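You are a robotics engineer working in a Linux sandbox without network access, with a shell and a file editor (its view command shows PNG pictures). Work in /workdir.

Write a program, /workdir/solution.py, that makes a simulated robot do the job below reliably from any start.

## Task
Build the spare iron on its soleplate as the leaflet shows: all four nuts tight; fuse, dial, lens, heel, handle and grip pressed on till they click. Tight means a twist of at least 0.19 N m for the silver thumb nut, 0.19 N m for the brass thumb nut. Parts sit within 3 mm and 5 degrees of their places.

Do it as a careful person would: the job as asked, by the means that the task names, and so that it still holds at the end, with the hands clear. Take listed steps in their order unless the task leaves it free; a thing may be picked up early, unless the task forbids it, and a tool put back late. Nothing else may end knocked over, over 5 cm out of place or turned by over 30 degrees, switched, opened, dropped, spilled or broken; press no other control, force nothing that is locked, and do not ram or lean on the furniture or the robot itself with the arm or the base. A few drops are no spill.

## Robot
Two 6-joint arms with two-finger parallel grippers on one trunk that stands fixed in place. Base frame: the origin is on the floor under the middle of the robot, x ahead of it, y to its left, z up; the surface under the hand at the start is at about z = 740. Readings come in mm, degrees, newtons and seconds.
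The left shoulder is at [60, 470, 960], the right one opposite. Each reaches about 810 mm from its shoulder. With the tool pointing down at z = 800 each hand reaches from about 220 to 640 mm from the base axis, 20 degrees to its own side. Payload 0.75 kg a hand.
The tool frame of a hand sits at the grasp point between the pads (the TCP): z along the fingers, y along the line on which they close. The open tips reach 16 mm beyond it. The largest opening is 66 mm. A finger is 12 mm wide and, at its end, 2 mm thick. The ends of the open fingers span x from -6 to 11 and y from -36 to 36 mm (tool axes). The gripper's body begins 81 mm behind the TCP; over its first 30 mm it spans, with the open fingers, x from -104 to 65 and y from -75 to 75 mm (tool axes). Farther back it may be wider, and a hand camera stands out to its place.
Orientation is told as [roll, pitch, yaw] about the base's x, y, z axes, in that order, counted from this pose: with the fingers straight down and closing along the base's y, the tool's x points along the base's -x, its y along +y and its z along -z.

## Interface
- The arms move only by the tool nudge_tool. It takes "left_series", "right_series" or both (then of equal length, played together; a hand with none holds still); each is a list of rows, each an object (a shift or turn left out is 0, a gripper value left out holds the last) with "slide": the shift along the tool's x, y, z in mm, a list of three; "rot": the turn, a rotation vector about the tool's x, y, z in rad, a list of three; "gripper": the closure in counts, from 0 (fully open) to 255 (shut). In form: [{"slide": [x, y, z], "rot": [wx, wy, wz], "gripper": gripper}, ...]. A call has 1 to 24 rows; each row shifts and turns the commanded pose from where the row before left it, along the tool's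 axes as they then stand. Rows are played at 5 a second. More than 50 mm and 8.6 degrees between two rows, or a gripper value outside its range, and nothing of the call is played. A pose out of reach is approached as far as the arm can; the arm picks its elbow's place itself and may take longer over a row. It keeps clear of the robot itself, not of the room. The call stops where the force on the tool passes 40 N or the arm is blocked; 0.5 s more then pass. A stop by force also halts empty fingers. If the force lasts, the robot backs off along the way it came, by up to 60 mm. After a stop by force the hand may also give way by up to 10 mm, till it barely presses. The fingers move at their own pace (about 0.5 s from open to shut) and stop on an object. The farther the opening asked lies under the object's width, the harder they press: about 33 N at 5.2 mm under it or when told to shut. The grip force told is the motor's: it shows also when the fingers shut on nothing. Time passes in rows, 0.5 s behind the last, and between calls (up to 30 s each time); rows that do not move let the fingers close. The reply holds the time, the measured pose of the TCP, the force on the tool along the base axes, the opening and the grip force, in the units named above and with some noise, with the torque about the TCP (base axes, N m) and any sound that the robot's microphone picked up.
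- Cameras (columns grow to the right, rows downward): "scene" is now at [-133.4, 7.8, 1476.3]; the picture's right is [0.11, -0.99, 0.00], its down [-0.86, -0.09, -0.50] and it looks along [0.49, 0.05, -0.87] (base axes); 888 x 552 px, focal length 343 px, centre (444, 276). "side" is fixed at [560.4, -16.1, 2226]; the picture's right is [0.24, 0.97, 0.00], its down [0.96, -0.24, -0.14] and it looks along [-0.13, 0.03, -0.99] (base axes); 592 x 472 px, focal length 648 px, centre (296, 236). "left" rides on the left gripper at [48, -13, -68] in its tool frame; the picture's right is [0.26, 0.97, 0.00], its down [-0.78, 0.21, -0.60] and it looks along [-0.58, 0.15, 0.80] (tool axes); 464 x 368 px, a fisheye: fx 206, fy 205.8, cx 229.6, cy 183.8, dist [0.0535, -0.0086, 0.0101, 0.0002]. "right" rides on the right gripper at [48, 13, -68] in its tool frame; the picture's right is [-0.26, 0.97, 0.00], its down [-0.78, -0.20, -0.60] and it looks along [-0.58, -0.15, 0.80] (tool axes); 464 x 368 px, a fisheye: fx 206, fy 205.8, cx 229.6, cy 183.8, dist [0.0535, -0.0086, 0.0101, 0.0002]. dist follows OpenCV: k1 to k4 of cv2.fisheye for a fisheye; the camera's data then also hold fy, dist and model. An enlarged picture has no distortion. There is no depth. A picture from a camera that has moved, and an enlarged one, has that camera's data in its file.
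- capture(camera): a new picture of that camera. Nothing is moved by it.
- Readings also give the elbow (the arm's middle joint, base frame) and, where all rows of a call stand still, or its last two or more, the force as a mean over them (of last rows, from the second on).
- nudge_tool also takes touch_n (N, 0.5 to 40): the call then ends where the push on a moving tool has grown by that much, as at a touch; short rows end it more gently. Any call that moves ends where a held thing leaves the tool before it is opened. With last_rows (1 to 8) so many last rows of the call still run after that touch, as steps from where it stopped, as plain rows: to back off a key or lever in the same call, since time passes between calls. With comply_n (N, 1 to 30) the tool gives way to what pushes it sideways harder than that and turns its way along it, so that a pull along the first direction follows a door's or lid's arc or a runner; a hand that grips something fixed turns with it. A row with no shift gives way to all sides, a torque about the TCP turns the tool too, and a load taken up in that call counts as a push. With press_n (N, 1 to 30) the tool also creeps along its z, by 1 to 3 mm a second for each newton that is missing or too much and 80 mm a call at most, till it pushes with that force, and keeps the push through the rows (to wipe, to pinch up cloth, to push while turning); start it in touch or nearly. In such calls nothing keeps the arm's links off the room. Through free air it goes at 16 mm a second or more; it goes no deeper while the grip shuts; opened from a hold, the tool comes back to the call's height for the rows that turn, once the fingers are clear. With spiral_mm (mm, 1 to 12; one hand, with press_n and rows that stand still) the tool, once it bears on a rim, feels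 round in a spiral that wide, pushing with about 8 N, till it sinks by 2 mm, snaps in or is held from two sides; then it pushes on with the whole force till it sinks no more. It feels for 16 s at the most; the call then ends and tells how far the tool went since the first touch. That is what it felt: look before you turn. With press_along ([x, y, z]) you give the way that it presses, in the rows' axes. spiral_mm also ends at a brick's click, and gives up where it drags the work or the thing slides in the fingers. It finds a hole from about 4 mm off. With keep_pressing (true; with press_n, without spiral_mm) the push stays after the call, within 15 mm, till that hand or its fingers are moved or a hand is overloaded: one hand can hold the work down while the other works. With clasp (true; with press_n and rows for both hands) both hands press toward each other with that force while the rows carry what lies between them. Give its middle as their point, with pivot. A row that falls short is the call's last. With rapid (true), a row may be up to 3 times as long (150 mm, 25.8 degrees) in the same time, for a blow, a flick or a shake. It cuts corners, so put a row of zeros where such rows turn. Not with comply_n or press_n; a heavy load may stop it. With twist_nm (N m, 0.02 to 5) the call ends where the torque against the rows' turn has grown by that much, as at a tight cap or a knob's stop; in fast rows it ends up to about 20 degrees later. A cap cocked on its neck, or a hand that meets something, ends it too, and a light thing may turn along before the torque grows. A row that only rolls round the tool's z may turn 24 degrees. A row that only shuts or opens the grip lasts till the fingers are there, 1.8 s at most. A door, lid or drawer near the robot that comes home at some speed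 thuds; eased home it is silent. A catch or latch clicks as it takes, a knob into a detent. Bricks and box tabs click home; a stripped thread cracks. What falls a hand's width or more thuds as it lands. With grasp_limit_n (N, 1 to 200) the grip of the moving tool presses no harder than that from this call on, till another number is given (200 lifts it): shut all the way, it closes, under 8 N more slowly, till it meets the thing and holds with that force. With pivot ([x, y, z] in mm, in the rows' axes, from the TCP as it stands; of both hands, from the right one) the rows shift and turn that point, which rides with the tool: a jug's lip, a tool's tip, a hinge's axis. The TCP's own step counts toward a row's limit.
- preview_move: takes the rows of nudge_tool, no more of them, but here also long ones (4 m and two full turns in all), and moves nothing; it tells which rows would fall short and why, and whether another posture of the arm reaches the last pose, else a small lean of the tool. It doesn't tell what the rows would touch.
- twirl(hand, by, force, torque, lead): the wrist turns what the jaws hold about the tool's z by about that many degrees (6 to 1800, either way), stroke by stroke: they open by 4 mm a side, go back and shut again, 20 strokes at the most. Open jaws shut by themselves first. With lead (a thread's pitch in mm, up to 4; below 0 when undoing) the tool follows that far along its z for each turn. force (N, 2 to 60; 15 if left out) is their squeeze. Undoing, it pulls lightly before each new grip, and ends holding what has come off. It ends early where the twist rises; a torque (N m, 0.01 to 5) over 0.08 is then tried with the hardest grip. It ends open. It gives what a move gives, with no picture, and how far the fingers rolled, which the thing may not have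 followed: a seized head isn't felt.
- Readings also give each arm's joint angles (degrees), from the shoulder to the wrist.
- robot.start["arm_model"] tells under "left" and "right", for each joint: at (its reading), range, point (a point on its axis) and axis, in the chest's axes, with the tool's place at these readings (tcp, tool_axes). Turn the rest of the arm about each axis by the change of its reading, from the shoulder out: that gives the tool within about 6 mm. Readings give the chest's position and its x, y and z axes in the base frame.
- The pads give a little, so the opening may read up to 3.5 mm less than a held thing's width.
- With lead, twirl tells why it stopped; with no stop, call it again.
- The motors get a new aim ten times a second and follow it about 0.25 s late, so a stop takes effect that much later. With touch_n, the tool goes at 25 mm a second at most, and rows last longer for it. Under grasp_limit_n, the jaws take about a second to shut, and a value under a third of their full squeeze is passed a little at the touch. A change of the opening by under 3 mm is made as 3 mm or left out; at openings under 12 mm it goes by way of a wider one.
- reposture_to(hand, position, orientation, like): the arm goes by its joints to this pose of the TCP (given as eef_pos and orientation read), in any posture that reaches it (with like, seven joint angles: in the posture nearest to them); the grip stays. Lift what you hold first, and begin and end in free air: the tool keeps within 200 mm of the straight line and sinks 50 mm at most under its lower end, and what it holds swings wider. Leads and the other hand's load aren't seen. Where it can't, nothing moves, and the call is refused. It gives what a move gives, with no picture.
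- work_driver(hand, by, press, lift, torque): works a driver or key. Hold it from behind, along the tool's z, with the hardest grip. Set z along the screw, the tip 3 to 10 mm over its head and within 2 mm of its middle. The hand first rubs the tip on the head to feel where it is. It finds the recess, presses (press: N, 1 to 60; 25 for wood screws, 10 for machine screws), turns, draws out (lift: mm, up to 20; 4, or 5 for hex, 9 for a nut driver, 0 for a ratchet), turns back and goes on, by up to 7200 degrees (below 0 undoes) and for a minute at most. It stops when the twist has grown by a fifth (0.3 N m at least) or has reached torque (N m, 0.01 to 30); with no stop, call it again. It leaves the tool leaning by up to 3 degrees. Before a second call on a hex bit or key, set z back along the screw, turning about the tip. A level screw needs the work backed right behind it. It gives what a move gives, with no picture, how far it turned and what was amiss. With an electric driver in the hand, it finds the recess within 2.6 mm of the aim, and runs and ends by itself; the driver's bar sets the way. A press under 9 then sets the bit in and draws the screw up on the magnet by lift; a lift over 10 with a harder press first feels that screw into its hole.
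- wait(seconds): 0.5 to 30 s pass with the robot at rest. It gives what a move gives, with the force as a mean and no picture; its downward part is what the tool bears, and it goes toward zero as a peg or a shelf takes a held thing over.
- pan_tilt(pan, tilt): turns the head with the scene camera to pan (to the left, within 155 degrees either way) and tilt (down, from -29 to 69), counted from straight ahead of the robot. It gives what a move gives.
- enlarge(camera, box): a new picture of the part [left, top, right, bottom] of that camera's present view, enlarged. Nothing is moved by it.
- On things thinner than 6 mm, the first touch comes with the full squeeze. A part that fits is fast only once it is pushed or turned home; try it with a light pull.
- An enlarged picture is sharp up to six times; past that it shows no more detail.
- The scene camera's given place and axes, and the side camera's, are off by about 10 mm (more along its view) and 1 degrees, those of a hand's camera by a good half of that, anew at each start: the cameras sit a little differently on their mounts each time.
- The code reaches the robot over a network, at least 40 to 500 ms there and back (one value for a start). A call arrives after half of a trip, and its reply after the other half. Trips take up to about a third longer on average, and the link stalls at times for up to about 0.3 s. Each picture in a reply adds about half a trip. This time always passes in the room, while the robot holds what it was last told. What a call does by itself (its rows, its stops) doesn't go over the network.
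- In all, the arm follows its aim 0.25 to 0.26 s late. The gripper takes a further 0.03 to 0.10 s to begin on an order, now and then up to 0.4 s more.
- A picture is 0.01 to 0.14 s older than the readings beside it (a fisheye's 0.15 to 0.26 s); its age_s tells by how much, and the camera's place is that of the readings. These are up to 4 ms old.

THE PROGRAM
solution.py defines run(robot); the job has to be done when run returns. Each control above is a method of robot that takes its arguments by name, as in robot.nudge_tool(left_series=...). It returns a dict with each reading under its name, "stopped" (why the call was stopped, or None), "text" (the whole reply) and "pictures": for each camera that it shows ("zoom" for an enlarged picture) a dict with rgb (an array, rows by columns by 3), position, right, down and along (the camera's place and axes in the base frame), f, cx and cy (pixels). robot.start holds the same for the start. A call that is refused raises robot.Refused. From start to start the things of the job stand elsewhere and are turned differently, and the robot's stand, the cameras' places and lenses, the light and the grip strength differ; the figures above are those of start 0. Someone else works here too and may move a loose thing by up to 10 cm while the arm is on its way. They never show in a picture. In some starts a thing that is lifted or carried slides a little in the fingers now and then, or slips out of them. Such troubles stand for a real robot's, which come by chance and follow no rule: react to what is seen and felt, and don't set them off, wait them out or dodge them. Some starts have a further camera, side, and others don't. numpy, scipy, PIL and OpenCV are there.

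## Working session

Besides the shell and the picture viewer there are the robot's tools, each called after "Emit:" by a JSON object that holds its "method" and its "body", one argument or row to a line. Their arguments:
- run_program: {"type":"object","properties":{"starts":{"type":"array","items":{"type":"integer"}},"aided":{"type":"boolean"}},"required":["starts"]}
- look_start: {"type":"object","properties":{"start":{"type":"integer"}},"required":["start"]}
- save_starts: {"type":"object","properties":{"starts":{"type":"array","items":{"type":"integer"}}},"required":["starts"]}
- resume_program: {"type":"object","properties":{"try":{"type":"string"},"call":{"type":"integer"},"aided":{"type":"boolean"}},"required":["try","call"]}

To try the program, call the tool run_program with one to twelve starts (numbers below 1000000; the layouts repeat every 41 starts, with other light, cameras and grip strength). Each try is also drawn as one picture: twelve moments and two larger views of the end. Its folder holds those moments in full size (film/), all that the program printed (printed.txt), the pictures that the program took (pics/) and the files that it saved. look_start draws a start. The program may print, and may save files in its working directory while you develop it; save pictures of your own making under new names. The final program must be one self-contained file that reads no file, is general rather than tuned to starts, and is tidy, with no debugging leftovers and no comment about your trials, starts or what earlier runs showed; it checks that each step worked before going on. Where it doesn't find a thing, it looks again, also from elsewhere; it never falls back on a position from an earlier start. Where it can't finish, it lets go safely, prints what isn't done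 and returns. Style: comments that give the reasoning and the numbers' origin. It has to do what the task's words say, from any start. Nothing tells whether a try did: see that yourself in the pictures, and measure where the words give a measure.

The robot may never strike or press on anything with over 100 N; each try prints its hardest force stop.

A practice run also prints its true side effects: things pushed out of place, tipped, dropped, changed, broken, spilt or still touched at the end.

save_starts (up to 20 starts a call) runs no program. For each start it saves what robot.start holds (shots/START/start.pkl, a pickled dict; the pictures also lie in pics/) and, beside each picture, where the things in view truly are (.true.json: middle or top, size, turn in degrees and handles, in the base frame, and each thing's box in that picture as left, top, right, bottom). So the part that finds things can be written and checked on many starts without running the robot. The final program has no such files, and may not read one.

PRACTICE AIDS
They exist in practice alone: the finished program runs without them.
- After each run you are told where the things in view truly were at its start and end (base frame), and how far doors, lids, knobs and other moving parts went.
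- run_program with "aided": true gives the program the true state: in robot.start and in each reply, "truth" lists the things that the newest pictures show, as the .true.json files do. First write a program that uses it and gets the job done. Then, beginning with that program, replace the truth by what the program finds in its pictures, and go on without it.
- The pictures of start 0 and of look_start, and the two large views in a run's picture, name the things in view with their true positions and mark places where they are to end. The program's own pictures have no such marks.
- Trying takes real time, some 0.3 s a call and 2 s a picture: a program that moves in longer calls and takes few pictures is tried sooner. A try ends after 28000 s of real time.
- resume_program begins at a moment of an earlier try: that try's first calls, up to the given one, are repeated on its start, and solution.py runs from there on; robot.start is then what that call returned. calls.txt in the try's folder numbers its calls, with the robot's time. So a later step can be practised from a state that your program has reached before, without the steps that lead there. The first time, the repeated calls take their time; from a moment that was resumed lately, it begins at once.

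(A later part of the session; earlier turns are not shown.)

```bash
cd /workdir && cat src/30_vision.py
```

```text
# ---------------------------------------------------------------------------------------------------------------------
# Fitting models to pictures
# ---------------------------------------------------------------------------------------------------------------------

def chroma(colours):
    """Red less green and blue less green as shares of the brightness. Shade changes them little."""
    return 3 * (colours[..., ::2] - colours[..., 1:2]) / (colours.sum(-1, keepdims=True) + 12)


def white_balance(rgb):
    """Gains that make the table, the wall and the leaflet grey: they fill most of any wide picture."""
    colours = rgb[::3, ::3, :3].reshape(-1, 3).astype(np.float32)
    colours = colours[(colours.min(1) > 70) & (colours.max(1) < 245)]
    tints, cast = chroma(colours), np.zeros(2)
    for width in (0.15, 0.08, 0.04, 0.03):
        weights = np.exp(-((tints - cast) ** 2).sum(1) / (2 * width ** 2)) + 1e-12
        cast = weights @ tints / weights.sum()
    return np.array([1 / (1 + cast[0]), 1, 1 / (1 + cast[1])], np.float32)


def likeness(colours, paint):
    """From 0 to 1, how well colours suit a paint. Shade deepens a tint by up to 60 %, a sheen pales it by a third."""
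    tint, own = chroma(colours), paint[..., :2]
    depth = np.clip((tint * own).sum(-1) / ((own * own).sum(-1) + 1e-9), 0.67, 1.6)
    level = colours.max(-1)
    off = ((tint - depth[..., None] * own) ** 2).sum(-1) / (paint[..., 2] + 2 / (level + 5)) ** 2
    off = off + (np.maximum(paint[..., 3] - level, 0) / 12) ** 2 + (np.maximum(level - paint[..., 4], 0) / 20) ** 2
    return 1 / (1 + (off / 2) ** 2)


class View:
    """A picture with its camera. The pose T (camera to world) starts as given and is corrected by what is seen."""

    def __init__(self, picture, gains=None):
        self.rgb = np.ascontiguousarray(picture["rgb"][..., :3])
        u, _, vt = np.linalg.svd(np.column_stack([picture["right"], picture["down"], picture["along"]]))
        self.T = pose(u @ vt, picture["position"])
        self.f = np.array([picture["f"], picture.get("fy", picture["f"])], float)
        self.centre = np.array([picture["cx"], picture["cy"]], float) - 0.5  # to the middles of pixels
        self.dist = picture["dist"] if picture.get("model") == "fisheye" else None
        self.size = np.array(self.rgb.shape[1::-1])
        self.gains = white_balance(self.rgb) if gains is None else gains
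        self.smooth = cv2.GaussianBlur(self.rgb * self.gains, (0, 0), 0.8)
        self.maps = {}

    def pixels(self, P):
        """Pixels of points given in the camera's axes."""
        if self.dist is None:
            return P[..., :2] / np.maximum(P[..., 2:], 1e-3) * self.f + self.centre
        r = np.maximum(np.hypot(P[..., 0], P[..., 1]), 1e-9)
        a = np.arctan2(r, P[..., 2])
        k, s = self.dist, a * a
        bent = a * (1 + s * (k[0] + s * (k[1] + s * (k[2] + s * k[3]))))
        return P[..., :2] * (bent / r)[..., None] * self.f + self.centre

    def project(self, points):
        return self.pixels(apply(inv(self.T), points))

    def rays(self, pixels):
        """World directions through pixels."""
        p = (np.asarray(pixels, float) - self.centre) / self.f
        if self.dist is None:
            return unit(np.concatenate([p, np.ones_like(p[..., :1])], -1)) @ self.T[:3, :3].T
        r = np.maximum(np.linalg.norm(p, axis=-1, keepdims=True), 1e-9)
        a, k = r, self.dist
        for _ in range(8):
            s = a * a
            a = r / (1 + s * (k[0] + s * (k[1] + s * (k[2] + s * k[3]))))
        return np.concatenate([p / r * np.sin(a), np.cos(a)], -1) @ self.T[:3, :3].T

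    def on_level(self, pixels, z):
        """Where the rays through pixels meet the level z."""
        d = self.rays(pixels)
        return self.T[:3, 3] + d * ((z - self.T[2, 3]) / np.minimum(d[..., 2:], -1e-3))

    def inside(self, pixels, margin=3):
        ok = ((pixels > margin) & (pixels < self.size - 1 - margin)).all(-1)
        if self.dist is not None:  # the fisheye's picture ends in a circle
            ok &= np.linalg.norm(pixels - self.centre, axis=-1) < 232 - margin
        return ok

    def colours(self, pixels):
        p = np.asarray(pixels, np.float32)
        found = cv2.remap(self.smooth, p.reshape(len(p), -1, 2), None, cv2.INTER_LINEAR, borderMode=cv2.BORDER_REPLICATE)
        return found.reshape(*p.shape[:-1], 3)

    def edge_map(self, blur):
        """Thin edges as (cos, sin) of twice their direction, blurred. A model's outline that lies along an edge
        scores about 1 on it, and clutter scores 0 on average."""
        if blur not in self.maps:
            gx, gy = (cv2.Sobel(self.smooth, cv2.CV_32F, dx, 1 - dx, scale=0.125) for dx in (1, 0))
            c, s = (gx * gx - gy * gy).mean(2), 2 * (gx * gy).mean(2)
            power = np.hypot(c, s) + 1e-6
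            a = 0.5 * np.arctan2(s, c)
            y, x = np.indices(power.shape, np.float32)
            crest = np.ones(power.shape, bool)
            for way in (1, -1):
                crest &= power >= cv2.remap(power, x + way * np.cos(a), y + way * np.sin(a), cv2.INTER_LINEAR)
            strength = crest * edge_worth(np.sqrt(power), self.smooth.mean(2)) / power
            self.maps[blur] = cv2.GaussianBlur(np.dstack([c * strength, s * strength]), (0, 0), blur) * (2.5 * blur)
        return self.maps[blur]


def edge_worth(slope, brightness):
    """0 for a slope within the grain (about 1 grey level a pixel), toward 1 for a clear edge."""
    excess = np.maximum(slope - 0.7, 0)
    return excess / (excess + 0.6 + 0.008 * brightness)


def hidden(P, triangles, slack):
    """Which of the points lie more than slack behind one of the triangles, all in the camera's axes."""
    a, b, c = triangles.transpose(1, 0, 2)
    normal = np.cross(b - a, c - a)
    level = (normal * a).sum(1)
    front = level < 0
    a, b, c, normal, level = a[front], b[front], c[front], normal[front], level[front]
    distance = np.linalg.norm(P, axis=1)
    d = (P / distance[:, None]).astype(np.float32)
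    within = d @ np.cross(a, b).T.astype(np.float32) <= 0
    within &= d @ np.cross(b, c).T.astype(np.float32) <= 0
    within &= d @ np.cross(c, a).T.astype(np.float32) <= 0
    i, j = np.nonzero(within)
    depth = level[j] / np.minimum((d[i] * normal[j]).sum(1), -1e-9)
    out = np.zeros(len(P), bool)
    out[i[depth < distance[i] - slack]] = True
    return out


def screened(view, P, screens):
    """Which of the points (camera's axes) are hidden by one of the screens, which are (shape, pose) pairs."""
    out = np.zeros(len(P), bool)
    d, to_camera = unit(P), inv(view.T)
    for screen, S in screens:
        D = to_camera @ S
        middle = apply(D, screen.middle)
        near = ~out & (np.linalg.norm(middle - d * np.maximum(d @ middle, 0)[:, None], axis=1) < screen.radius)
        if near.any():
            out[near] = hidden(P[near], apply(D, screen.triangles), 0.7)
    return out


class Edges:
    """Points spread over the edges that a view should show of a shape at pose T.

    X holds them in the shape's axes and p in pixels. The normals lie in the picture and point out of an outline.
    """

    def __init__(self, view, shape, T, screens=(), count=300):
        self.view = view
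        C = inv(view.T) @ T
        toward = unit(inv(C)[:3, 3] - shape.ends.mean(1))
        facing = np.einsum("ijk,ik->ij", shape.normals, toward)
        outline = facing[:, 0] * facing[:, 1] < 0
        chosen = np.nonzero(outline | shape.sharp & (facing.max(1) > 0))[0]
        ends = shape.ends[chosen]
        # Long edges are cut up, so that the spacing is even in the picture.
        pieces = np.ceil(np.linalg.norm(ends[:, 1] - ends[:, 0], axis=1) / 8 + 1e-6).astype(int)
        edge = np.repeat(np.arange(len(ends)), pieces)
        step = (ends[edge, 1] - ends[edge, 0]) / pieces[edge, None]
        first = ends[edge, 0] + step * (np.arange(len(edge)) - np.repeat(np.cumsum(pieces) - pieces, pieces))[:, None]
        A, B = apply(C, first), apply(C, first + step)
        a, b = view.pixels(A), view.pixels(B)
        length = np.linalg.norm(b - a, axis=1) * (view.inside(a) | view.inside(b)) * (np.minimum(A[:, 2], B[:, 2]) > 5)
        length = np.minimum(length, view.size.max())
        total = np.cumsum(length)
        n = int(min(count, length.sum() / 2))
        along = (np.arange(n) + 0.5) * length.sum() / max(n, 1)
        k = np.searchsorted(total, along)
        X = first[k] + step[k] * (1 - (total[k] - along) / length[k])[:, None]
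        P = apply(C, X)
        keep = view.inside(view.pixels(P))
        keep[keep] = ~screened(view, P[keep], [(shape, T), *screens])
        k, self.X = k[keep], X[keep]
        edge = chosen[edge[k]]
        self.outline, self.paints = outline[edge], shape.paints[edge]
        self.p = view.pixels(P[keep])
        tangents = unit(step[k])
        tangents[(np.cross(toward[edge], tangents) * shape.normals[edge].sum(1)).sum(1) < 0] *= -1
        t = unit(view.pixels(apply(C, self.X + 0.05 * tangents)) - self.p)
        self.normals = np.column_stack([t[:, 1], -t[:, 0]])

    def __len__(self):
        return len(self.X)

    def scan(self, reach):
        """Finds the picture's edges within reach pixels along each normal, and rates them."""
        s = np.arange(-reach - 3, reach + 4, dtype=np.float32)
        lines = self.p[:, None, :] + s[None, :, None] * self.normals[:, None, :]
        side = 1.5 * np.column_stack([-self.normals[:, 1], self.normals[:, 0]])[:, None, :]
        left, mid, right = (self.view.colours(lines + k * side) for k in (-1, 0, 1))
        profile = (left + mid + right) / 3
        slope = np.sqrt((((profile[:, 3:-1] - profile[:, 1:-3]) / 2) ** 2).mean(2))
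        crossing = np.sqrt((((right - left)[:, 3:-3] / 3) ** 2).mean(2))  # an edge that runs another way
        before, here, after = slope[:, :-2], slope[:, 1:-1], slope[:, 2:]
        crest = (here >= before) & (here > after) & (crossing < 0.6 * here + 0.3)
        self.offsets = s[3:-3] + 0.5 * (after - before) / np.maximum(2 * here - before - after, 1e-6) * crest
        # The camera's sharpening draws a faint second edge beside a strong one.
        strongest = cv2.dilate(np.ascontiguousarray(here, np.float32), np.ones((1, 7), np.uint8))
        worth = edge_worth(here, profile[:, 3:-3].mean(2)) * np.minimum(2 * here / (strongest + 1e-6), 1) ** 2
        # An outline has the shape's paint on its inner side, a crease on either.
        like = likeness(profile, self.paints[:, None, :].astype(np.float32))
        inner, outer = np.maximum(like[:, :-6], like[:, 1:-5]), np.maximum(like[:, 6:], like[:, 5:-1])
        suits = np.where(self.outline[:, None], inner, np.maximum(inner, outer))
        self.worth = crest * worth * (0.1 + 0.9 * suits)
        return self

    def match(self, T, width):
        """With the shape moved to T, each point's offset to its likeliest edge, and the weight of that match."""
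        moved = ((self.view.project(apply(T, self.X)) - self.p) * self.normals).sum(1)
        gaps = self.offsets - moved[:, None]
        weights = self.worth / (1 + (gaps / width) ** 2) ** 2
        rows, best = np.arange(len(self)), weights.argmax(1)
        return gaps[rows, best], weights[rows, best]

    def slopes(self, T, about, normals=None):
        """Pixels moved along the normals per mm of shift and per radian of turn about a point (world axes)."""
        W = apply(T, self.X)
        p = self.view.project(W + 0.01 * np.vstack([np.zeros(3), np.eye(3)])[:, None, :])
        g = ((p[1:] - p[0]) * (self.normals if normals is None else normals)).sum(2).T / 0.01
        return np.hstack([g, np.cross(W - about, g)])

    def best_shifts(self, reach, blur=1.5, stride=1, keep=1):
        """The shifts in the picture, up to reach pixels, that lay the points best on edges, as (score, shift)."""
        edges = self.view.edge_map(blur)[::stride, ::stride]
        r, n = int(reach / stride) + 1, self.normals
        twice = np.column_stack([n[:, 0] ** 2 - n[:, 1] ** 2, 2 * n[:, 0] * n[:, 1]]).astype(np.float32)
        size = np.array(edges.shape[1::-1])
        cells = np.clip(np.round(self.p / stride).astype(int), 0, size - 1)
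        low, high = cells.min(0), cells.max(0) + 1
        stencil = np.zeros((*(high - low)[::-1], 2), np.float32)
        np.add.at(stencil, (cells[:, 1] - low[1], cells[:, 0] - low[0]), twice)
        a, b = np.maximum(low - r, 0), np.minimum(high + r, size)
        area = cv2.copyMakeBorder(np.ascontiguousarray(edges[a[1]:b[1], a[0]:b[0]]), a[1] - low[1] + r,
                                  high[1] + r - b[1], a[0] - low[0] + r, high[0] + r - b[0], cv2.BORDER_CONSTANT)
        score = cv2.matchTemplate(area, stencil, cv2.TM_CCORR) / len(self)
        found = []
        for _ in range(keep):
            y, x = np.unravel_index(score.argmax(), score.shape)
            found.append((float(score[y, x]), np.array([x - r, y - r], float) * stride))
            cv2.circle(score, (int(x), int(y)), int(3 * blur / stride) + 2, -1.0, -1)
        return found


def nudged(T, step, about):
    return shift(step[:3]) @ turn(step[3:], about) @ T


def doubt(shifts, turns, axes=None):
    """The covariance of a pose from its spreads (mm, degrees) along and about the given axes, else the world's."""
    spreads = np.concatenate([np.broadcast_to(shifts, 3), np.radians(np.broadcast_to(turns, 3))])
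    A = np.kron(np.eye(2), np.eye(3) if axes is None else axes[:3, :3]) * spreads
    return A @ A.T


class Fit:
    """A fitted pose T, with the share of the model's edges that the picture bears out, the number of points looked at,
    the step from the prior pose and the information that the picture gave (shift of the shape's middle, turn)."""

    def __init__(self, T, support=0.0, count=0, step=np.zeros(6), information=np.zeros((6, 6)), surprise=0.0):
        self.T, self.support, self.count = T, support, count
        self.step, self.information, self.surprise = step, information, surprise
        # Each point that is borne out speaks for the pose, each one that is not against it.
        self.merit = (support - 0.2) * min(count, 400) ** 0.5 - 0.04 * surprise


def fit(views, shape, T, covariance, screens=(), reaches=(8, 4, 3), count=300, prior=None):
    """Moves a shape till its edges lie on those of the pictures. The covariance (about the shape's middle) says how
    far it is likely to be from the prior pose, which is the first guess unless given."""
    prior = T if prior is None else prior
    stiffness = np.linalg.inv(covariance)

    def off_prior():
        return np.concatenate([apply(T, shape.middle) - apply(prior, shape.middle), vector_of(T @ inv(prior))])

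    for reach in reaches:
        looks = [edges.scan(reach) for edges in (Edges(view, shape, T, screens, count) for view in views) if len(edges)]
        if not looks:
            return Fit(T)
        slopes = [edges.slopes(T, apply(T, shape.middle)) for edges in looks]
        for width in np.geomspace(reach * 0.8, max(reach * 0.3, 1.0), 4):
            H, b = np.zeros((6, 6)), np.zeros(6)
            for edges, J in zip(looks, slopes):
                gap, weight = edges.match(T, width)
                weight = weight * 0.25 / max(width / 2, 1) ** 2  # neighbours share their errors: four count as one
                H += J.T @ (J * weight[:, None])
                b += J.T @ (gap * weight)
            T = nudged(T, np.linalg.solve(H + stiffness, b - stiffness @ off_prior()), apply(T, shape.middle))
    weights = np.concatenate([edges.match(T, 2.5)[1] for edges in looks])
    step = off_prior()
    return Fit(T, float(weights.mean()), len(weights), step, H, float(step @ stiffness @ step))


def locate(views, shape, T, covariance, screens=(), tries=6, enough=0.55, count=300):
    """Like fit, for a pose too uncertain to be fitted at once: the outline is first slid over the first picture, from
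    the prior pose and then from poses drawn from its covariance, till one fit is good enough."""
    view, middle, draws = views[0], apply(T, shape.middle), np.random.default_rng(0)
    best = fit(views, shape, T, covariance, screens, count=count)
    for attempt in range(tries):
        if best.support >= enough and best.surprise < 20:
            break
        guess = nudged(T, draws.multivariate_normal(np.zeros(6), covariance), middle) if attempt else T
        edges = Edges(view, shape, guess, screens, count)
        if len(edges) < 12:
            continue
        about = apply(guess, shape.middle)
        J = np.array([edges.slopes(guess, about, axis).mean(0) for axis in np.eye(2)])
        spread = J @ covariance @ J.T
        reach = min(3.5 * math.sqrt(np.trace(spread)) + 3, 160)
        for _, slid in edges.best_shifts(reach, *((3.0, 2) if reach > 30 else (1.5, 1)), keep=2):
            start = nudged(guess, covariance @ J.T @ np.linalg.solve(spread + 0.01 * np.eye(2), slid), about)
            found = fit(views, shape, start, covariance, screens, (12, 7, 4, 3), count, prior=T)
            best = max(best, found, key=lambda candidate: candidate.merit)
    return best
```

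```bash
cd /workdir && cat src/40_arm.py
```

```text
# ---------------------------------------------------------------------------------------------------------------------
# The arms. All poses here are true poses in the bench's axes; joint angles are those that the motors read.
# ---------------------------------------------------------------------------------------------------------------------

# Links, from robot.start["arm_model"]: the upper arm is cranked, 300 mm along and 60 mm across.
UPPER_ARM, CRANK, FOREARM, HAND = math.hypot(300, 60), math.atan2(60, 300), 300.0, 199.8
DOWN = np.diag([-1.0, 1.0, -1.0])  # the tool's axes at roll, pitch and yaw 0
# Kept inside the real ranges by the friction band, and away from a straight elbow (11) and a straight wrist (0).
JOINT_RANGE = np.radians([[-120, 120], [-80, 64], [32, 155], [-130, 130], [10, 118], [-171, 171]])
STIFFNESS = np.array([150, 500, 400, 150, 115, 30]) * 1e3  # N mm per radian, from pressing on the table


def spin(axis, angles):
    """Rotation matrices about y (1) or z (2) for an array of angles."""
    R = np.zeros((*np.shape(angles), 3, 3))
    i, j = (axis + 1) % 3, (axis + 2) % 3
    R[..., axis, axis] = 1
    R[..., i, i] = R[..., j, j] = np.cos(angles)
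    R[..., j, i] = np.sin(angles)
    R[..., i, j] = -R[..., j, i]
    return R


def forward(q):
    """The tool's pose from the shoulder, for one set of joint angles or an array of them."""
    q = np.moveaxis(np.asarray(q), -1, 0)
    waist = spin(2, q[0])
    forearm = waist @ spin(1, q[1] + q[2])
    T = np.zeros((*q.shape[1:], 4, 4))
    T[..., :3, :3] = forearm @ spin(2, q[3]) @ spin(1, q[4]) @ spin(2, q[5])
    T[..., :3, 3] = UPPER_ARM * (waist @ spin(1, q[1] + CRANK))[..., 2] + FOREARM * forearm[..., 2] + HAND * T[..., :3, 2]
    T[..., 3, 3] = 1
    return T


def inverse(T):
    """The joint angles (elbow up, wrist bent down) for poses from the shoulder. Beyond reach the elbow is straight."""
    x, y, z = np.moveaxis(T[..., :3, 3] - HAND * T[..., :3, 2], -1, 0)
    bend = np.arccos(np.clip((x * x + y * y + z * z - UPPER_ARM ** 2 - FOREARM ** 2) / (2 * UPPER_ARM * FOREARM), -1, 1))
    waist, elbow = np.arctan2(y, x), bend + CRANK
    shoulder = np.arctan2(np.hypot(x, y), z) - np.arctan2(FOREARM * np.sin(bend), UPPER_ARM + FOREARM * np.cos(bend)) - CRANK
    M = np.swapaxes(spin(2, waist) @ spin(1, shoulder + elbow), -1, -2) @ T[..., :3, :3]
    return np.stack([waist, shoulder, elbow, np.arctan2(M[..., 1, 2], M[..., 0, 2]),
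                     np.arccos(np.clip(M[..., 2, 2], -1, 1)), np.arctan2(M[..., 2, 1], -M[..., 2, 0])], -1)


def joint_room(q):
    """How far (radians) the joint nearest to the end of its range is from it; negative beyond it."""
    return np.minimum(q - JOINT_RANGE[:, 0], JOINT_RANGE[:, 1] - q).min(-1)


def wrist_radius(q):
    return UPPER_ARM * np.sin(q[..., 1] + CRANK) + FOREARM * np.sin(q[..., 1] + q[..., 2])


def eased(length):
    """Fractions of a way that is so many full rows long: it starts within two rows and stops within three."""
    for n in itertools.count(1):
        k = np.arange(n)
        steps = np.minimum(1, np.minimum((k + 1) / 2, (n - k) / 3))
        if steps.sum() >= length:
            return np.cumsum(steps) / steps.sum()


class Trouble(Exception):
    """A step did not go as planned."""


class Arm:
    """One arm with its hand camera.

    The readings are some degrees off the true pose. A Kalman filter learns why from every picture of the bench. Its
    state is the offset of each joint, the part of that which changes with posture, the sag of three joints, and small
    errors in the places of the shoulder and of the tool.
    """
    OFFSETS, LOCAL, SAG, SHOULDER, TOOL = slice(0, 6), slice(6, 12), slice(12, 15), slice(15, 21), slice(21, 27)
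    LOCAL_SPREAD = np.radians([0.08, 0.1, 0.1, 0.2, 0.2, 0.2])

    def __init__(self, robot, side):
        self.robot, self.side = robot, side
        self.way = 1 if side == "left" else -1
        self.shoulder = shift(60, 470 * self.way, 960)
        self.base = shift(0, 0, -TABLE_Z)  # the robot's base in the bench's axes, once the bench is found
        self.state = np.zeros(27)
        self.covariance = np.diag(np.square([*np.radians([1, 1.3, 1.3, 2.3, 2, 2.3]), *self.LOCAL_SPREAD,
                                             *np.radians([0.7, 0.7, 0.7]), 12, 12, 2, *np.radians([0.15, 0.15, 1]),
                                             0.5, 0.5, 0.5, *np.radians([0.3, 0.3, 0.3])]))
        self.read(robot.start)
        self.aim, self.last_seen = self.q.copy(), self.q.copy()
        self.moving = np.ones(6)  # the way each joint was last driven
        self.extra = np.zeros((2, 6))  # the lag that the friction model misses, going down and going up
        self.told_mount = self.mount = self.wide = None

    # Where the tool is --------------------------------------------------------------------------------------------

    def read(self, reply):
        told = pose(Rotation.from_euler("xyz", reply[self.side + "_orientation"], degrees=True).as_matrix() @ DOWN,
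                    reply[self.side + "_eef_pos"])
        self.q = inverse(inv(self.shoulder) @ told)
        self.width = reply[self.side + "_width"]
        self.force = self.base[:3, :3] @ reply[self.side + "_force"]
        self.torque = self.base[:3, :3] @ reply[self.side + "_torque"]
        self.reply = reply

    def nearness(self, q):
        """How much of the posture's own error, as last seen, still holds at q."""
        return np.exp(-np.linalg.norm((q - self.last_seen) * [1, 1, 1, 0.5, 0.5, 0.3], axis=-1, keepdims=True) / 0.35)

    def joint_errors(self, q, state):
        errors = state[self.OFFSETS] + self.nearness(q) * state[self.LOCAL]
        pitch = q[..., 1] + q[..., 2]
        errors[..., [1, 2, 4]] += state[self.SAG] * np.stack([wrist_radius(q) / 500 - 1, np.sin(pitch) - 1,
                                                              np.sin(pitch + q[..., 4])], -1)
        return errors

    def tool(self, q=None, state=None):
        q, state = self.q if q is None else q, self.state if state is None else state
        return (from_six(state[self.SHOULDER]) @ self.base @ self.shoulder @ forward(q + self.joint_errors(q, state))
                @ from_six(state[self.TOOL]))

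    def joints(self, T):
        """The joint angles that put the tool at T (one pose or an array of them)."""
        true = inverse(inv(from_six(self.state[self.SHOULDER]) @ self.base @ self.shoulder) @ T
                       @ inv(from_six(self.state[self.TOOL])))
        return true - self.joint_errors(true - self.joint_errors(true, self.state), self.state)

    def sensitivity(self, point):
        """How the hand's true pose (shift at a point, turn) changes with each number of the filter's state."""
        back = inv(self.tool())
        moves = [shift(-point) @ self.tool(state=self.state + 1e-5 * e) @ back @ shift(point) for e in np.eye(27)]
        return np.array([six(move) for move in moves]).T / 1e-5

    def uncertainty(self, point):
        """The covariance of the hand's true pose, about a point."""
        keep = np.ones(27)
        keep[self.LOCAL] = near = self.nearness(self.q)[0]
        self.state, self.last_seen = self.state * keep, self.q.copy()
        self.covariance = self.covariance * np.outer(keep, keep)
        self.covariance[self.LOCAL, self.LOCAL] += np.diag(self.LOCAL_SPREAD ** 2) * max(1 - near ** 2, 0.01)
        J = self.sensitivity(point)
        return J @ self.covariance @ J.T

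    def learn(self, bench):
        """Takes in a fit of the bench. It seemed displaced by as much as the hand truly is the other way."""
        J = self.sensitivity(BENCH.middle)
        prior = np.linalg.inv(J @ self.covariance @ J.T)
        gain = self.covariance @ J.T @ prior
        self.state = self.state - gain @ bench.step
        self.covariance = self.covariance - gain @ (np.linalg.inv(prior) - np.linalg.inv(prior + bench.information)) @ gain.T

    # Looking ------------------------------------------------------------------------------------------------------

    def find_mount(self):
        """Finds where the camera truly sits, from the open fingers in its picture. They need a pale background."""
        self.read(self.robot.wait(seconds=0.5))
        view = View(self.robot.capture(camera=self.side)["pictures"][self.side])
        view.T = self.told_mount = inv(self.shoulder @ forward(self.q)) @ view.T
        found = locate([view], fingers(self.width), np.eye(4), doubt(4.5, 0.5), tries=12, enough=0.52, count=500)
        self.mount, self.wide = inv(found.T) @ view.T, view
        return found.support > 0.42

    def take(self, picture):
        """A view from a picture of this hand's camera, whose told place also gives the newest joint angles."""
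        view = View(picture, self.wide.gains)
        self.q = inverse(inv(self.shoulder) @ view.T @ inv(self.told_mount))
        view.q, view.T = self.q, self.tool() @ self.mount
        return view

    def look(self):
        return self.take(self.robot.capture(camera=self.side)["pictures"][self.side])

    def zoom(self, points, margin=10):
        """An enlarged view of points. The box is 78 pixels at least: more than six times shows nothing new."""
        self.wide.T = self.tool() @ self.mount
        p = np.clip(self.wide.project(points), 0, self.wide.size)
        side = float(np.clip(np.ptp(p, axis=0).max() + 2 * margin, 78, 300))
        low = np.clip((p.min(0) + p.max(0) - side) / 2, 0, self.wide.size - side)
        return self.take(self.robot.enlarge(camera=self.side, box=[int(b) for b in (*low, *(low + side))])["pictures"]["zoom"])

    def blinds(self):
        """The fingers, as a screen for this hand's pictures."""
        return fingers(self.width), self.tool()

    def sight_bench(self, views, screens, tries=6):
        """Fits the bench to the views and, if they bear it out, corrects the filter and the views' poses by it."""
        covariance = self.uncertainty(BENCH.middle)
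        for view in views:
            view.T = self.tool(view.q) @ self.mount
        found = locate(views, BENCH, np.eye(4), covariance, [self.blinds(), *screens], tries, count=500)
        good = found.support > 0.42 and found.count > 60 and found.surprise < 40
        if good:
            self.learn(found)
            for view in views:
                view.T = self.tool(view.q) @ self.mount
        return good

    # Moving -------------------------------------------------------------------------------------------------------

    def lag(self, q):
        """How far the command must lead each joint: gravity's sag, and friction the way the joint is moving.
        Both grow at the shoulder with the arm's reach. Measured by moving each joint to and fro."""
        reach = wrist_radius(q)
        sag = np.radians([0, -0.2 - 0.0025 * reach, -0.35, 0, -0.05, 0])
        friction = np.radians([0.13, 0.5 + 0.001 * reach, 0.45, 0.17, 0.28, 0.17])
        return sag + self.moving * friction + np.where(self.moving > 0, self.extra[1], self.extra[0])

    def give(self, q, point, force, torque=(0, 0, 0)):
        """How far the command must lead the joints for the tool to push at a point with a force (N, N mm)."""
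        back = inv(self.tool(q))
        J = np.array([six(shift(-point) @ self.tool(q + 1e-5 * e) @ back @ shift(point)) for e in np.eye(6)]) / 1e-5
        return J @ np.concatenate([force, torque]) / STIFFNESS

    def play(self, aims, opening=None, **options):
        """Commands the joint angles, a set per row. Returns why the robot stopped, or None."""
        rows, here = [], forward(self.aim)
        for there in forward(np.array(aims)):
            move = inv(here) @ there
            pieces = math.ceil(max(np.linalg.norm(move[:3, 3]) / 49, np.linalg.norm(vector_of(move)) / rad(8.5), 1e-9))
            stages = [blend(here, there, k / pieces) for k in range(pieces + 1)]
            for step in (six(inv(a) @ b) for a, b in zip(stages, stages[1:])):
                rows.append({"slide": step[:3].round(4).tolist(), "rot": step[3:].round(7).tolist()})
            here = there
        if opening is not None:
            rows[0]["gripper"] = int(round(255 * (1 - min(opening, OPEN) / OPEN)))
        self.aim = np.array(aims[-1])
        for first in range(0, len(rows), 24):
            self.read(self.robot.nudge_tool(**{self.side + "_series": rows[first:first + 24]}, **options))
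            if self.reply["stopped"]:
                self.aim = self.q.copy()  # as the robot tells: the commanded pose is now the measured one
                return self.reply["stopped"]
        return None

    def leading(self, path):
        """Commands that make the joints follow a path despite sag and friction."""
        aims, previous = [], self.q
        for q in path:
            self.moving = np.where(abs(q - previous) > rad(0.004), np.sign(q - previous), self.moving)
            aims.append(q + self.lag(q))
            previous = q
        return aims

    def follow(self, path, opening=None, free=True, rest=0, **options):
        """Follows a path of joint angles. In free air, what is missed at its end improves the friction model."""
        if joint_room(np.array(path)).min() < rad(-3):
            raise Trouble("a move would leave the arm's reach")
        aims = self.leading(path)
        stopped = self.play(aims + aims[-1:] * rest, opening, **options)
        if free and not stopped:
            missed = np.clip(path[-1] - self.q, -rad(0.6), rad(0.6))
            self.extra += missed * np.where([self.moving < 0, self.moving > 0], 0.8, 0.4)
        return stopped

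    def timed(self, waypoints, speed):
        """Rows along waypoints in joint space, at a speed in mm a second and up to 7.3 degrees a row."""
        waypoints = np.array(waypoints)
        poses = forward(waypoints)
        turns = np.linalg.norm(Rotation.from_matrix(np.swapaxes(poses[:-1, :3, :3], 1, 2) @ poses[1:, :3, :3]).as_rotvec(), axis=1)
        lengths = np.maximum(np.linalg.norm(np.diff(poses[:, :3, 3], axis=0), axis=1) / (speed / 5),
                             np.maximum(turns, abs(np.diff(waypoints, axis=0)).max(1) * 0.7) / rad(7.3))
        along = np.concatenate([[0], np.cumsum(lengths + 1e-9)])
        return np.column_stack([np.interp(eased(along[-1]) * along[-1], along, joint) for joint in waypoints.T])

    def straight(self, *poses):
        """Joint waypoints from here along straight lines through the poses."""
        poses = [self.tool(), *poses]
        return self.joints(np.array([poses[0]] + [blend(A, B, t) for A, B in zip(poses, poses[1:])
                                                  for t in np.linspace(0, 1, 9)[1:]]))

    def line(self, *poses, speed=100, **options):
        return self.follow(self.timed(self.straight(*poses), speed), **options)

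    def settle(self, T, across=0.35, along=1.0, rounds=4, point=TIP):
        """Trims the pose till a point of the tool is within so many mm of its place sideways and in height."""
        for attempt in range(rounds + 1):
            off = apply(self.tool(), point) - apply(T, point)
            if np.hypot(*off[:2]) < across and abs(off[2]) < along and np.linalg.norm(vector_of(inv(T) @ self.tool())) < rad(0.6):
                return True
            if attempt < rounds:
                self.line(T, speed=60, rest=1)
        return False

    def grip(self, opening, **options):
        return self.play([self.aim], opening, **options)

    def start_up(self):
        """Parks by an absolute move, after which the commanded pose is known exactly."""
        place = [230, 520 * self.way, 1050]  # beside the robot, out of the head camera's view of the bench
        self.read(self.robot.reposture_to(hand=self.side, position=place, orientation=[0, 0, 0]))
        self.aim = self.parked = inverse(inv(self.shoulder) @ pose(DOWN, place))


def pointing(at, heading, lean, roll=0.0):
    """A tool pose whose fingertips are at a point, leaning toward a heading. At roll 0 the camera is underneath."""
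    return shift(at) @ rot_z(heading) @ rot_y(-lean) @ pose(DOWN) @ rot_z(roll) @ shift(-TIP)


# ---------------------------------------------------------------------------------------------------------------------
# The head camera
# ---------------------------------------------------------------------------------------------------------------------

def top_view(view, xs, ys, z):
    """The colours that a view shows on a level grid (rows along y), and where it shows any."""
    X, Y = np.meshgrid(xs, ys)
    p = view.project(np.dstack([X, Y, np.full_like(X, z)]))
    return view.colours(p), view.inside(p, 1)


class Head:
    def __init__(self, robot):
        self.robot = robot
        self.wide = self.base = None

    def find_bench(self):
        """Finds the bench, and so the robot's base in the bench's axes. Other head angles are tried if need be."""
        for pan, tilt in ((0, 50), (0, 42), (12, 52), (-12, 52), (0, 60)):
            self.robot.pan_tilt(pan=pan, tilt=tilt)
            view = self.wide = View(self.robot.capture(camera="scene")["pictures"]["scene"])
            guess = self.rough_bench(view)
            found = locate([view], BENCH, guess, doubt(12, (1, 1, 2.5)), tries=6, enough=0.6, count=600)
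            if found.support > 0.4 and found.count > 300:
                # The table is level and its height known; the rest of the fit's pose is the camera's error.
                level = shift(*found.T[:2, 3], TABLE_Z) @ rot_z(math.atan2(found.T[1, 0], found.T[0, 0]))
                view.T, self.base = inv(found.T) @ view.T, inv(level)
                return
        raise Trouble("the jig and its boards are not in sight")

    @staticmethod
    def rough_bench(view, cell=6):
        """Slides and turns the pattern of two wooden boards with the slate jig between them over the table."""
        xs, ys = np.arange(-300, 1300, cell, float), np.arange(-900, 900, cell, float)
        colours, seen = top_view(view, xs, ys, TABLE_Z + BOARD_TOP)
        picture = ((likeness(colours, np.array(WOOD)) - likeness(colours, np.array(SLATE))) * seen).astype(np.float32)
        half = 85
        X, Y = np.meshgrid(*[np.arange(-half, half + 1) * cell] * 2)
        best = (-np.inf,)
        for yaw in np.radians(np.arange(-180, 180, 3)):
            x, y = X * math.cos(yaw) + Y * math.sin(yaw), Y * math.cos(yaw) - X * math.sin(yaw)
            beyond = np.maximum(abs(abs(x) - 305) - 150, abs(y + 20) - 165)  # distance outside the nearer board
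            pattern = (beyond < 0) * 1.0 - (beyond > 0) * (beyond < 30) - (abs(x) < 128) * (abs(y) < 80) * 1.5
            scores = cv2.matchTemplate(picture, pattern.astype(np.float32), cv2.TM_CCORR)
            row, column = np.unravel_index(scores.argmax(), scores.shape)
            best = max(best, (scores[row, column], xs[column + half], ys[row + half], yaw))
        return shift(best[1], best[2], TABLE_Z) @ rot_z(best[3])

    def enlarge(self, middle, width):
        """An enlarged view, so many pixels of the wide one across, about one of its pixels."""
        size = np.minimum(self.wide.size * width / self.wide.size[0], self.wide.size)
        low = np.clip(middle - size / 2, 0, self.wide.size - size)
        reply = self.robot.enlarge(camera="scene", box=[int(b) for b in (*low, *(low + size))])
        view = View(reply["pictures"]["zoom"], self.wide.gains)
        view.T = self.wide.T
        return view

    def zoom(self, points, margin=8):
        p = self.wide.project(points)
        extent = (np.ptp(p, axis=0) + 2 * margin) / self.wide.size
        return self.enlarge((p.min(0) + p.max(0)) / 2, self.wide.size[0] * max(*extent, 1 / 6))
```

```bash
cd /workdir && cat dev/dv.py dev/mf.py mont.py truth.py && ls runs runs/004_start0/pics runs/005_start0/pics pics && cat dev/e4.py | head -80
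```

```text
# dev helpers: loads src/*.py up to a given prefix
import glob,os,pickle,json,sys,time
def _load(upto='99'):
    for f in sorted(glob.glob('/workdir/src/*.py')):
        if os.path.basename(f)[:2]<=upto: exec(compile(open(f).read(),f,'exec'),globals())
_load(os.environ.get('UPTO','99'))
from PIL import Image
np.set_printoptions(suppress=True,precision=2,linewidth=200)
sys.path.insert(0,'/workdir')
from mont import mont
def loadpic(path):
    d=json.load(open(path[:-4]+'.json')); d['rgb']=np.array(Image.open(path).convert('RGB')); return d
def draw(view,items,screens=(),scale=1,img=None,count=1500,color=(255,0,255)):
    if img is None: img=cv2.resize(view.rgb,None,fx=scale,fy=scale,interpolation=cv2.INTER_CUBIC)
    for k,(sh,T) in enumerate(items):
        E=Edges(view,sh,T,list(screens)+[it for j,it in enumerate(items) if j!=k],count)
        if not len(E): continue
        p=(E.p+0.5)*scale-0.5
        for q in np.round(p).astype(int):
            if 0<=q[0]<img.shape[1] and 0<=q[1]<img.shape[0]: img[q[1],q[0]]=color
    return img
def rectify(views,x0,x1,y0,y1,z,res=4,T=np.eye(4),grid=10):
    # top view in frame T: columns +x, rows -y
    xs=x0+(np.arange(int((x1-x0)*res))+.5)/res; ys=y1-(np.arange(int((y1-y0)*res))+.5)/res
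    X,Y=np.meshgrid(xs,ys); P=apply(T,np.dstack([X,Y,np.full_like(X,z)]))
    out=np.zeros((*X.shape,3),np.uint8)
    for v in views:
        p=v.project(P).astype(np.float32); ok=v.inside(p,0)
        out[ok]=cv2.remap(v.rgb,p,None,cv2.INTER_CUBIC)[ok]
    if grid:
        for x in np.arange(np.ceil(x0/grid)*grid,x1,grid):
            c=int((x-x0)*res); out[::4,c]=(255,0,0); cv2.putText(out,'%d'%x,(c+1,10),0,0.33,(0,0,255),1)
        for y in np.arange(np.ceil(y0/grid)*grid+1e-6,y1,grid):
            c=int((y1-y)*res); out[c,::4]=(255,0,0); cv2.putText(out,'%d'%round(y),(1,c-1),0,0.33,(0,0,255),1)
    return out
def tpose(t): return shift(t['centre'])@rot_z(rad(t['yaw']))
def run005():
    P='/workdir/runs/005_start0/pics/%03d_zoom.png'
    C=pickle.load(open('/workdir/dev/cam005.pkl','rb'))
    g1,g2=[white_balance(loadpic('/workdir/runs/005_start0/pics/000_%s.png'%c)['rgb']) for c in ('side','scene')]
    side=[View(loadpic(P%i),g1) for i in range(82,102,2)]; scene=[View(loadpic(P%i),g2) for i in range(83,102,2)]
    for v in side: v.T=C['side']
    for v in scene: v.T=C['scene']
    return side,scene
J0=shift(480,39,740)@rot_z(rad(-90))
def triang(v1,p1,v2,p2):
    A=np.zeros((3,3)); b=np.zeros(3)
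    for v,p in ((v1,p1),(v2,p2)):
        d=v.rays(np.array(p,float)); M=np.eye(3)-np.outer(d,d); A+=M; b+=M@v.T[:3,3]
    return np.linalg.solve(A,b)
def camtool(side):
    s=1 if side=='left' else -1
    u,_,vt=np.linalg.svd(np.array([[.256*s,.9667,0],[-.7758,.2054*s,-.5966],[-.5767,.1528*s,.8025]]).T); return pose(u@vt,(47.5,-12.6*s,-68.5))
from dv import *
def modelfit(make,P,free,groups,reaches=(6,4,3,3,2,2),count=600,sig=2.0,verbose=True,outline=False):
    """groups: dicts with views,T,screens,spread"""
    P=dict(P); P0=dict(P)
    for g in groups: g.setdefault('prior',g['T'].copy())
    n=len(free)
    for reach in reaches:
        cache={}
        def built(arg):
            if arg not in cache:
                mk=make if arg is None else (lambda Q:make(Q,arg))
                S=mk(P); dE=np.array([(mk({**P,k:P[k]+.01}).ends-S.ends)/0.01 for k in free]).reshape(n,*S.ends.shape)
                e0=S.ends[:,0]; ed=S.ends[:,1]-e0; cache[arg]=S,dE,e0,ed,(ed*ed).sum(1)+1e-12
            return cache[arg]
        S=built(getattr(groups[0]['views'][0],'arg',None))[0]; mid=S.middle; N=n+6*len(groups)
        H=np.zeros((N,N)); b=np.zeros(N); sup=[]
        for gi,g in enumerate(groups):
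            T=g['T']; about=apply(T,mid); idx=np.r_[np.arange(n),n+6*gi+np.arange(6)]; ws=[]
            for v in g['views']:
                S,dE,e0,ed,el=built(getattr(v,'arg',None))
                E=Edges(v,S,T,getattr(v,'screens',g.get('screens',())),count); X=E.X
                if not len(X): continue
                mag=float(np.clip(v.f[0]/np.linalg.norm(apply(T,X)-v.T[:3,3],axis=1).mean()/4,1,3))
                r=int(round(reach*mag)); E.scan(r)
                gap,w=E.match(T,max(r*.5,1)); w=w*(E.outline|(not outline)); ws.append(w)
                fr=np.clip(((X[:,None]-e0)*ed).sum(2)/el,0,1); d=np.linalg.norm(e0+fr[...,None]*ed-X[:,None],axis=2); e=d.argmin(1); fr=fr[np.arange(len(e)),e]
                J=E.slopes(T,about); dX=dE[:,e,0]*(1-fr)[None,:,None]+dE[:,e,1]*fr[None,:,None]
                J=np.hstack([np.einsum('kij,ij->ik',dX@T[:3,:3].T,J[:,:3]),J]); w=w*.25/mag**2
                H[np.ix_(idx,idx)]+=J.T@(J*w[:,None]); b[idx]+=J.T@(gap*w)
            K=1/np.square(g.get('spread',(20,20,20,.2,.2,.2))); j=idx[n:]
            H[j,j]+=K; b[j]-=K*np.r_[about-apply(g['prior'],mid),vector_of(T[:3,:3]@g['prior'][:3,:3].T)]
            g['support']=float(np.concatenate(ws).mean()) if ws else 0; sup.append(g['support'])
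        i=np.arange(n); H[i,i]+=1/sig**2; b[:n]-=np.array([P[k]-P0[k] for k in free])/sig**2
        x=np.linalg.solve(H,b)
        for k,d in zip(free,x): P[k]+=d
        for gi,g in enumerate(groups): g['T']=nudged(g['T'],x[n+6*gi:n+6*gi+6],apply(g['T'],mid))
    sd=np.sqrt(np.diag(np.linalg.inv(H)))
    if verbose: print('support',np.round(sup,2)); print(' '.join('%s=%.2f(%.2f)'%(k,P[k],s) for k,s in zip(free,sd)))
    return P
import sys
from PIL import Image
def mont(files,cols,out='/workdir/pics/m.png',scale=1):
    ims=[Image.open(f).convert('RGB') if isinstance(f,str) else Image.fromarray(f) for f in files]
    if scale!=1: ims=[i.resize((int(i.width*scale),int(i.height*scale)),Image.LANCZOS) for i in ims]
    w=max(i.width for i in ims); h=max(i.height for i in ims)
    W=Image.new('RGB',(w*cols,h*((len(ims)+cols-1)//cols)))
    for k,im in enumerate(ims): W.paste(im,((k%cols)*w,(k//cols)*h))
    W.save(out)
if __name__=='__main__':
    mont(sys.argv[4:],int(sys.argv[1]),'/workdir/pics/'+sys.argv[3],float(sys.argv[2]))
import json,glob,collections
import numpy as np
def things(i):
    seen={}
    for f in glob.glob(f'/workdir/shots/{i}/pics/*.true.json'):
        for t in json.load(open(f))['things']:
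            seen[(t['name'],tuple(t['centre']))]=t
    return list(seen.values())
pics:
b1.png
b2.png
c1.png
c2.png
f1.png
f2.png
f3.png
f4.png
g1.png
g2.png
g3.png
g4.png
k1.png
m.png
m0.png
m1.png
s12.png

runs:
003_start1
004_start0
005_start0
006_start0
006_start1
006_start2
006_start3
006_start4
006_start5
007_start0
008_start0
009_start0
009_start12

runs/004_start0/pics:
000_left.json
000_left.png
000_right.json
000_right.png
000_scene.json
000_scene.png
000_side.json
000_side.png
003_scene.json
003_scene.png
004_zoom.json
004_zoom.png
005_zoom.json
005_zoom.png
006_zoom.json
006_zoom.png
007_zoom.json
007_zoom.png
008_zoom.json
008_zoom.png
009_zoom.json
009_zoom.png
010_zoom.json
010_zoom.png
011_zoom.json
011_zoom.png
012_scene.json
012_scene.png

runs/005_start0/pics:
000_left.json
000_left.png
000_right.json
000_right.png
000_scene.json
000_scene.png
000_side.json
000_side.png
072_left.json
072_left.png
073_zoom.json
073_zoom.png
074_zoom.json
074_zoom.png
075_zoom.json
075_zoom.png
076_zoom.json
076_zoom.png
080_side.json
080_side.png
081_scene.json
081_scene.png
082_zoom.json
082_zoom.png
083_zoom.json
083_zoom.png
084_zoom.json
084_zoom.png
085_zoom.json
085_zoom.png
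086_zoom.json
086_zoom.png
087_zoom.json
087_zoom.png
088_zoom.json
088_zoom.png
089_zoom.json
089_zoom.png
090_zoom.json
090_zoom.png
091_zoom.json
091_zoom.png
092_zoom.json
092_zoom.png
093_zoom.json
093_zoom.png
094_zoom.json
094_zoom.png
095_zoom.json
095_zoom.png
096_zoom.json
096_zoom.png
097_zoom.json
097_zoom.png
098_zoom.json
098_zoom.png
099_zoom.json
099_zoom.png
100_zoom.json
100_zoom.png
101_zoom.json
101_zoom.png
def run(robot):
    import os
    print({k:v for k,v in os.environ.items() if 'THREAD' in k})
    b=Bot(robot); h='left'
    for k in b.cmd: b.cmd[k][:3,:3]=R0
    b.go('right',mk([230,-520,1050]))
    np.set_printoptions(suppress=True,precision=2,linewidth=200)
    def show(tag):
        r=b.r; q=ik(pose(r,h),h); qc=ik(b.cmd[h],h)
        print('%-9s t%.1f'%(tag,r['clock']),np.degrees(q).round(0),np.degrees(qc-q),np.array(r[h+'_eef_pos'])-b.cmd[h][:3,3],r[h+'_force'],r['stopped'])
    def sync(T):
        e=Rot.from_matrix(T[:3,:3]@R0).as_euler('xyz',degrees=True)
        b.rec('sync',robot.reposture_to(hand=h,position=T[:3,3].tolist(),orientation=e.tolist())); b.cmd[h]=T.copy(); show('sync')
    def wait(s): b.rec('wait',robot.wait(seconds=s)); show('wait')
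    T=mk([450,80,900],-45,25); sync(T); print(b.r['text'][:300]); wait(1); wait(5)
    q=ik(T,h)
    for s in (1,-1,1,-1):
        q=q+s*np.radians([4,-4,4,5,5,5]); b.go(h,fk(q,h),step=10); show('move%+d'%s); wait(.5); wait(1); wait(4)
    for P,az,lean in (([350,400,900],0,0),([600,300,860],-20,35),([260,200,860],-60,-15)):
        T=mk(P,az,lean); b.go(h,T); q=ik(T,h)
        for s in (1,-1):
            q=q+s*np.radians([3,-3,3,3,3,3]); b.go(h,fk(q,h),step=10,hold=2); show('move%+d'%s)
    b.go(h,mk([330,50,830],-55,0),grip=255,hold=2); show('above'); b.cap(h,'free')
    for z in (790,770,755,740,725,710,695,680,710,740,770,800):
        b.go(h,mk([330,50,z],-55,0),step=5,hold=3); show('z%d'%z)
        if z in (770,680): b.cap(h,'z%d'%z)
    T=b.cmd[h].copy(); T[2,3]=700
    r=b.rec('touch',robot.nudge_tool(left_series=rows(b.cmd[h],T,10),touch_n=6)); b.cmd[h]=pose(r,h); show('touch'); print(r['text'][:300])
    T=b.cmd[h].copy(); T[2,3]+=50; b.go(h,T,step=10,hold=3); show('up50')
    sync(mk([330,50,800],-55,20)); b.go(h,mk([330,50,770],-55,20),step=5); show('near')
    r=b.rec('press',robot.nudge_tool(left_series=[{}]*20,press_n=24,press_along=(b.cmd[h][:3,:3].T@[0,0,-1]).tolist())); b.cmd[h]=pose(r,h); show('press'); print(r['text'][:400]); wait(1)
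    T=b.cmd[h].copy(); T[2,3]+=50; b.go(h,T,step=10,hold=3); show('up50')
    sync(mk([330,50,900],-55,0))
    b.save()
```

View /workdir/start0/pics/000_scene.png

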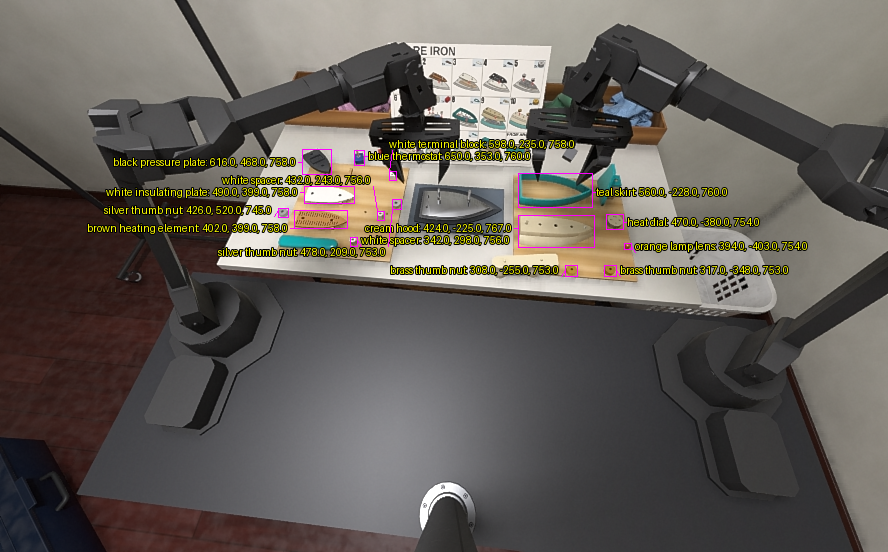

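```bash
cd /workdir && python3 mont.py 2 1 n1.png runs/004_start0/pics/00{5,6,7,8}_zoom.png && python3 mont.py 2 1 n2.png runs/004_start0/pics/0{04,09,10,11}_zoom.png
```

```text
(no output)
```

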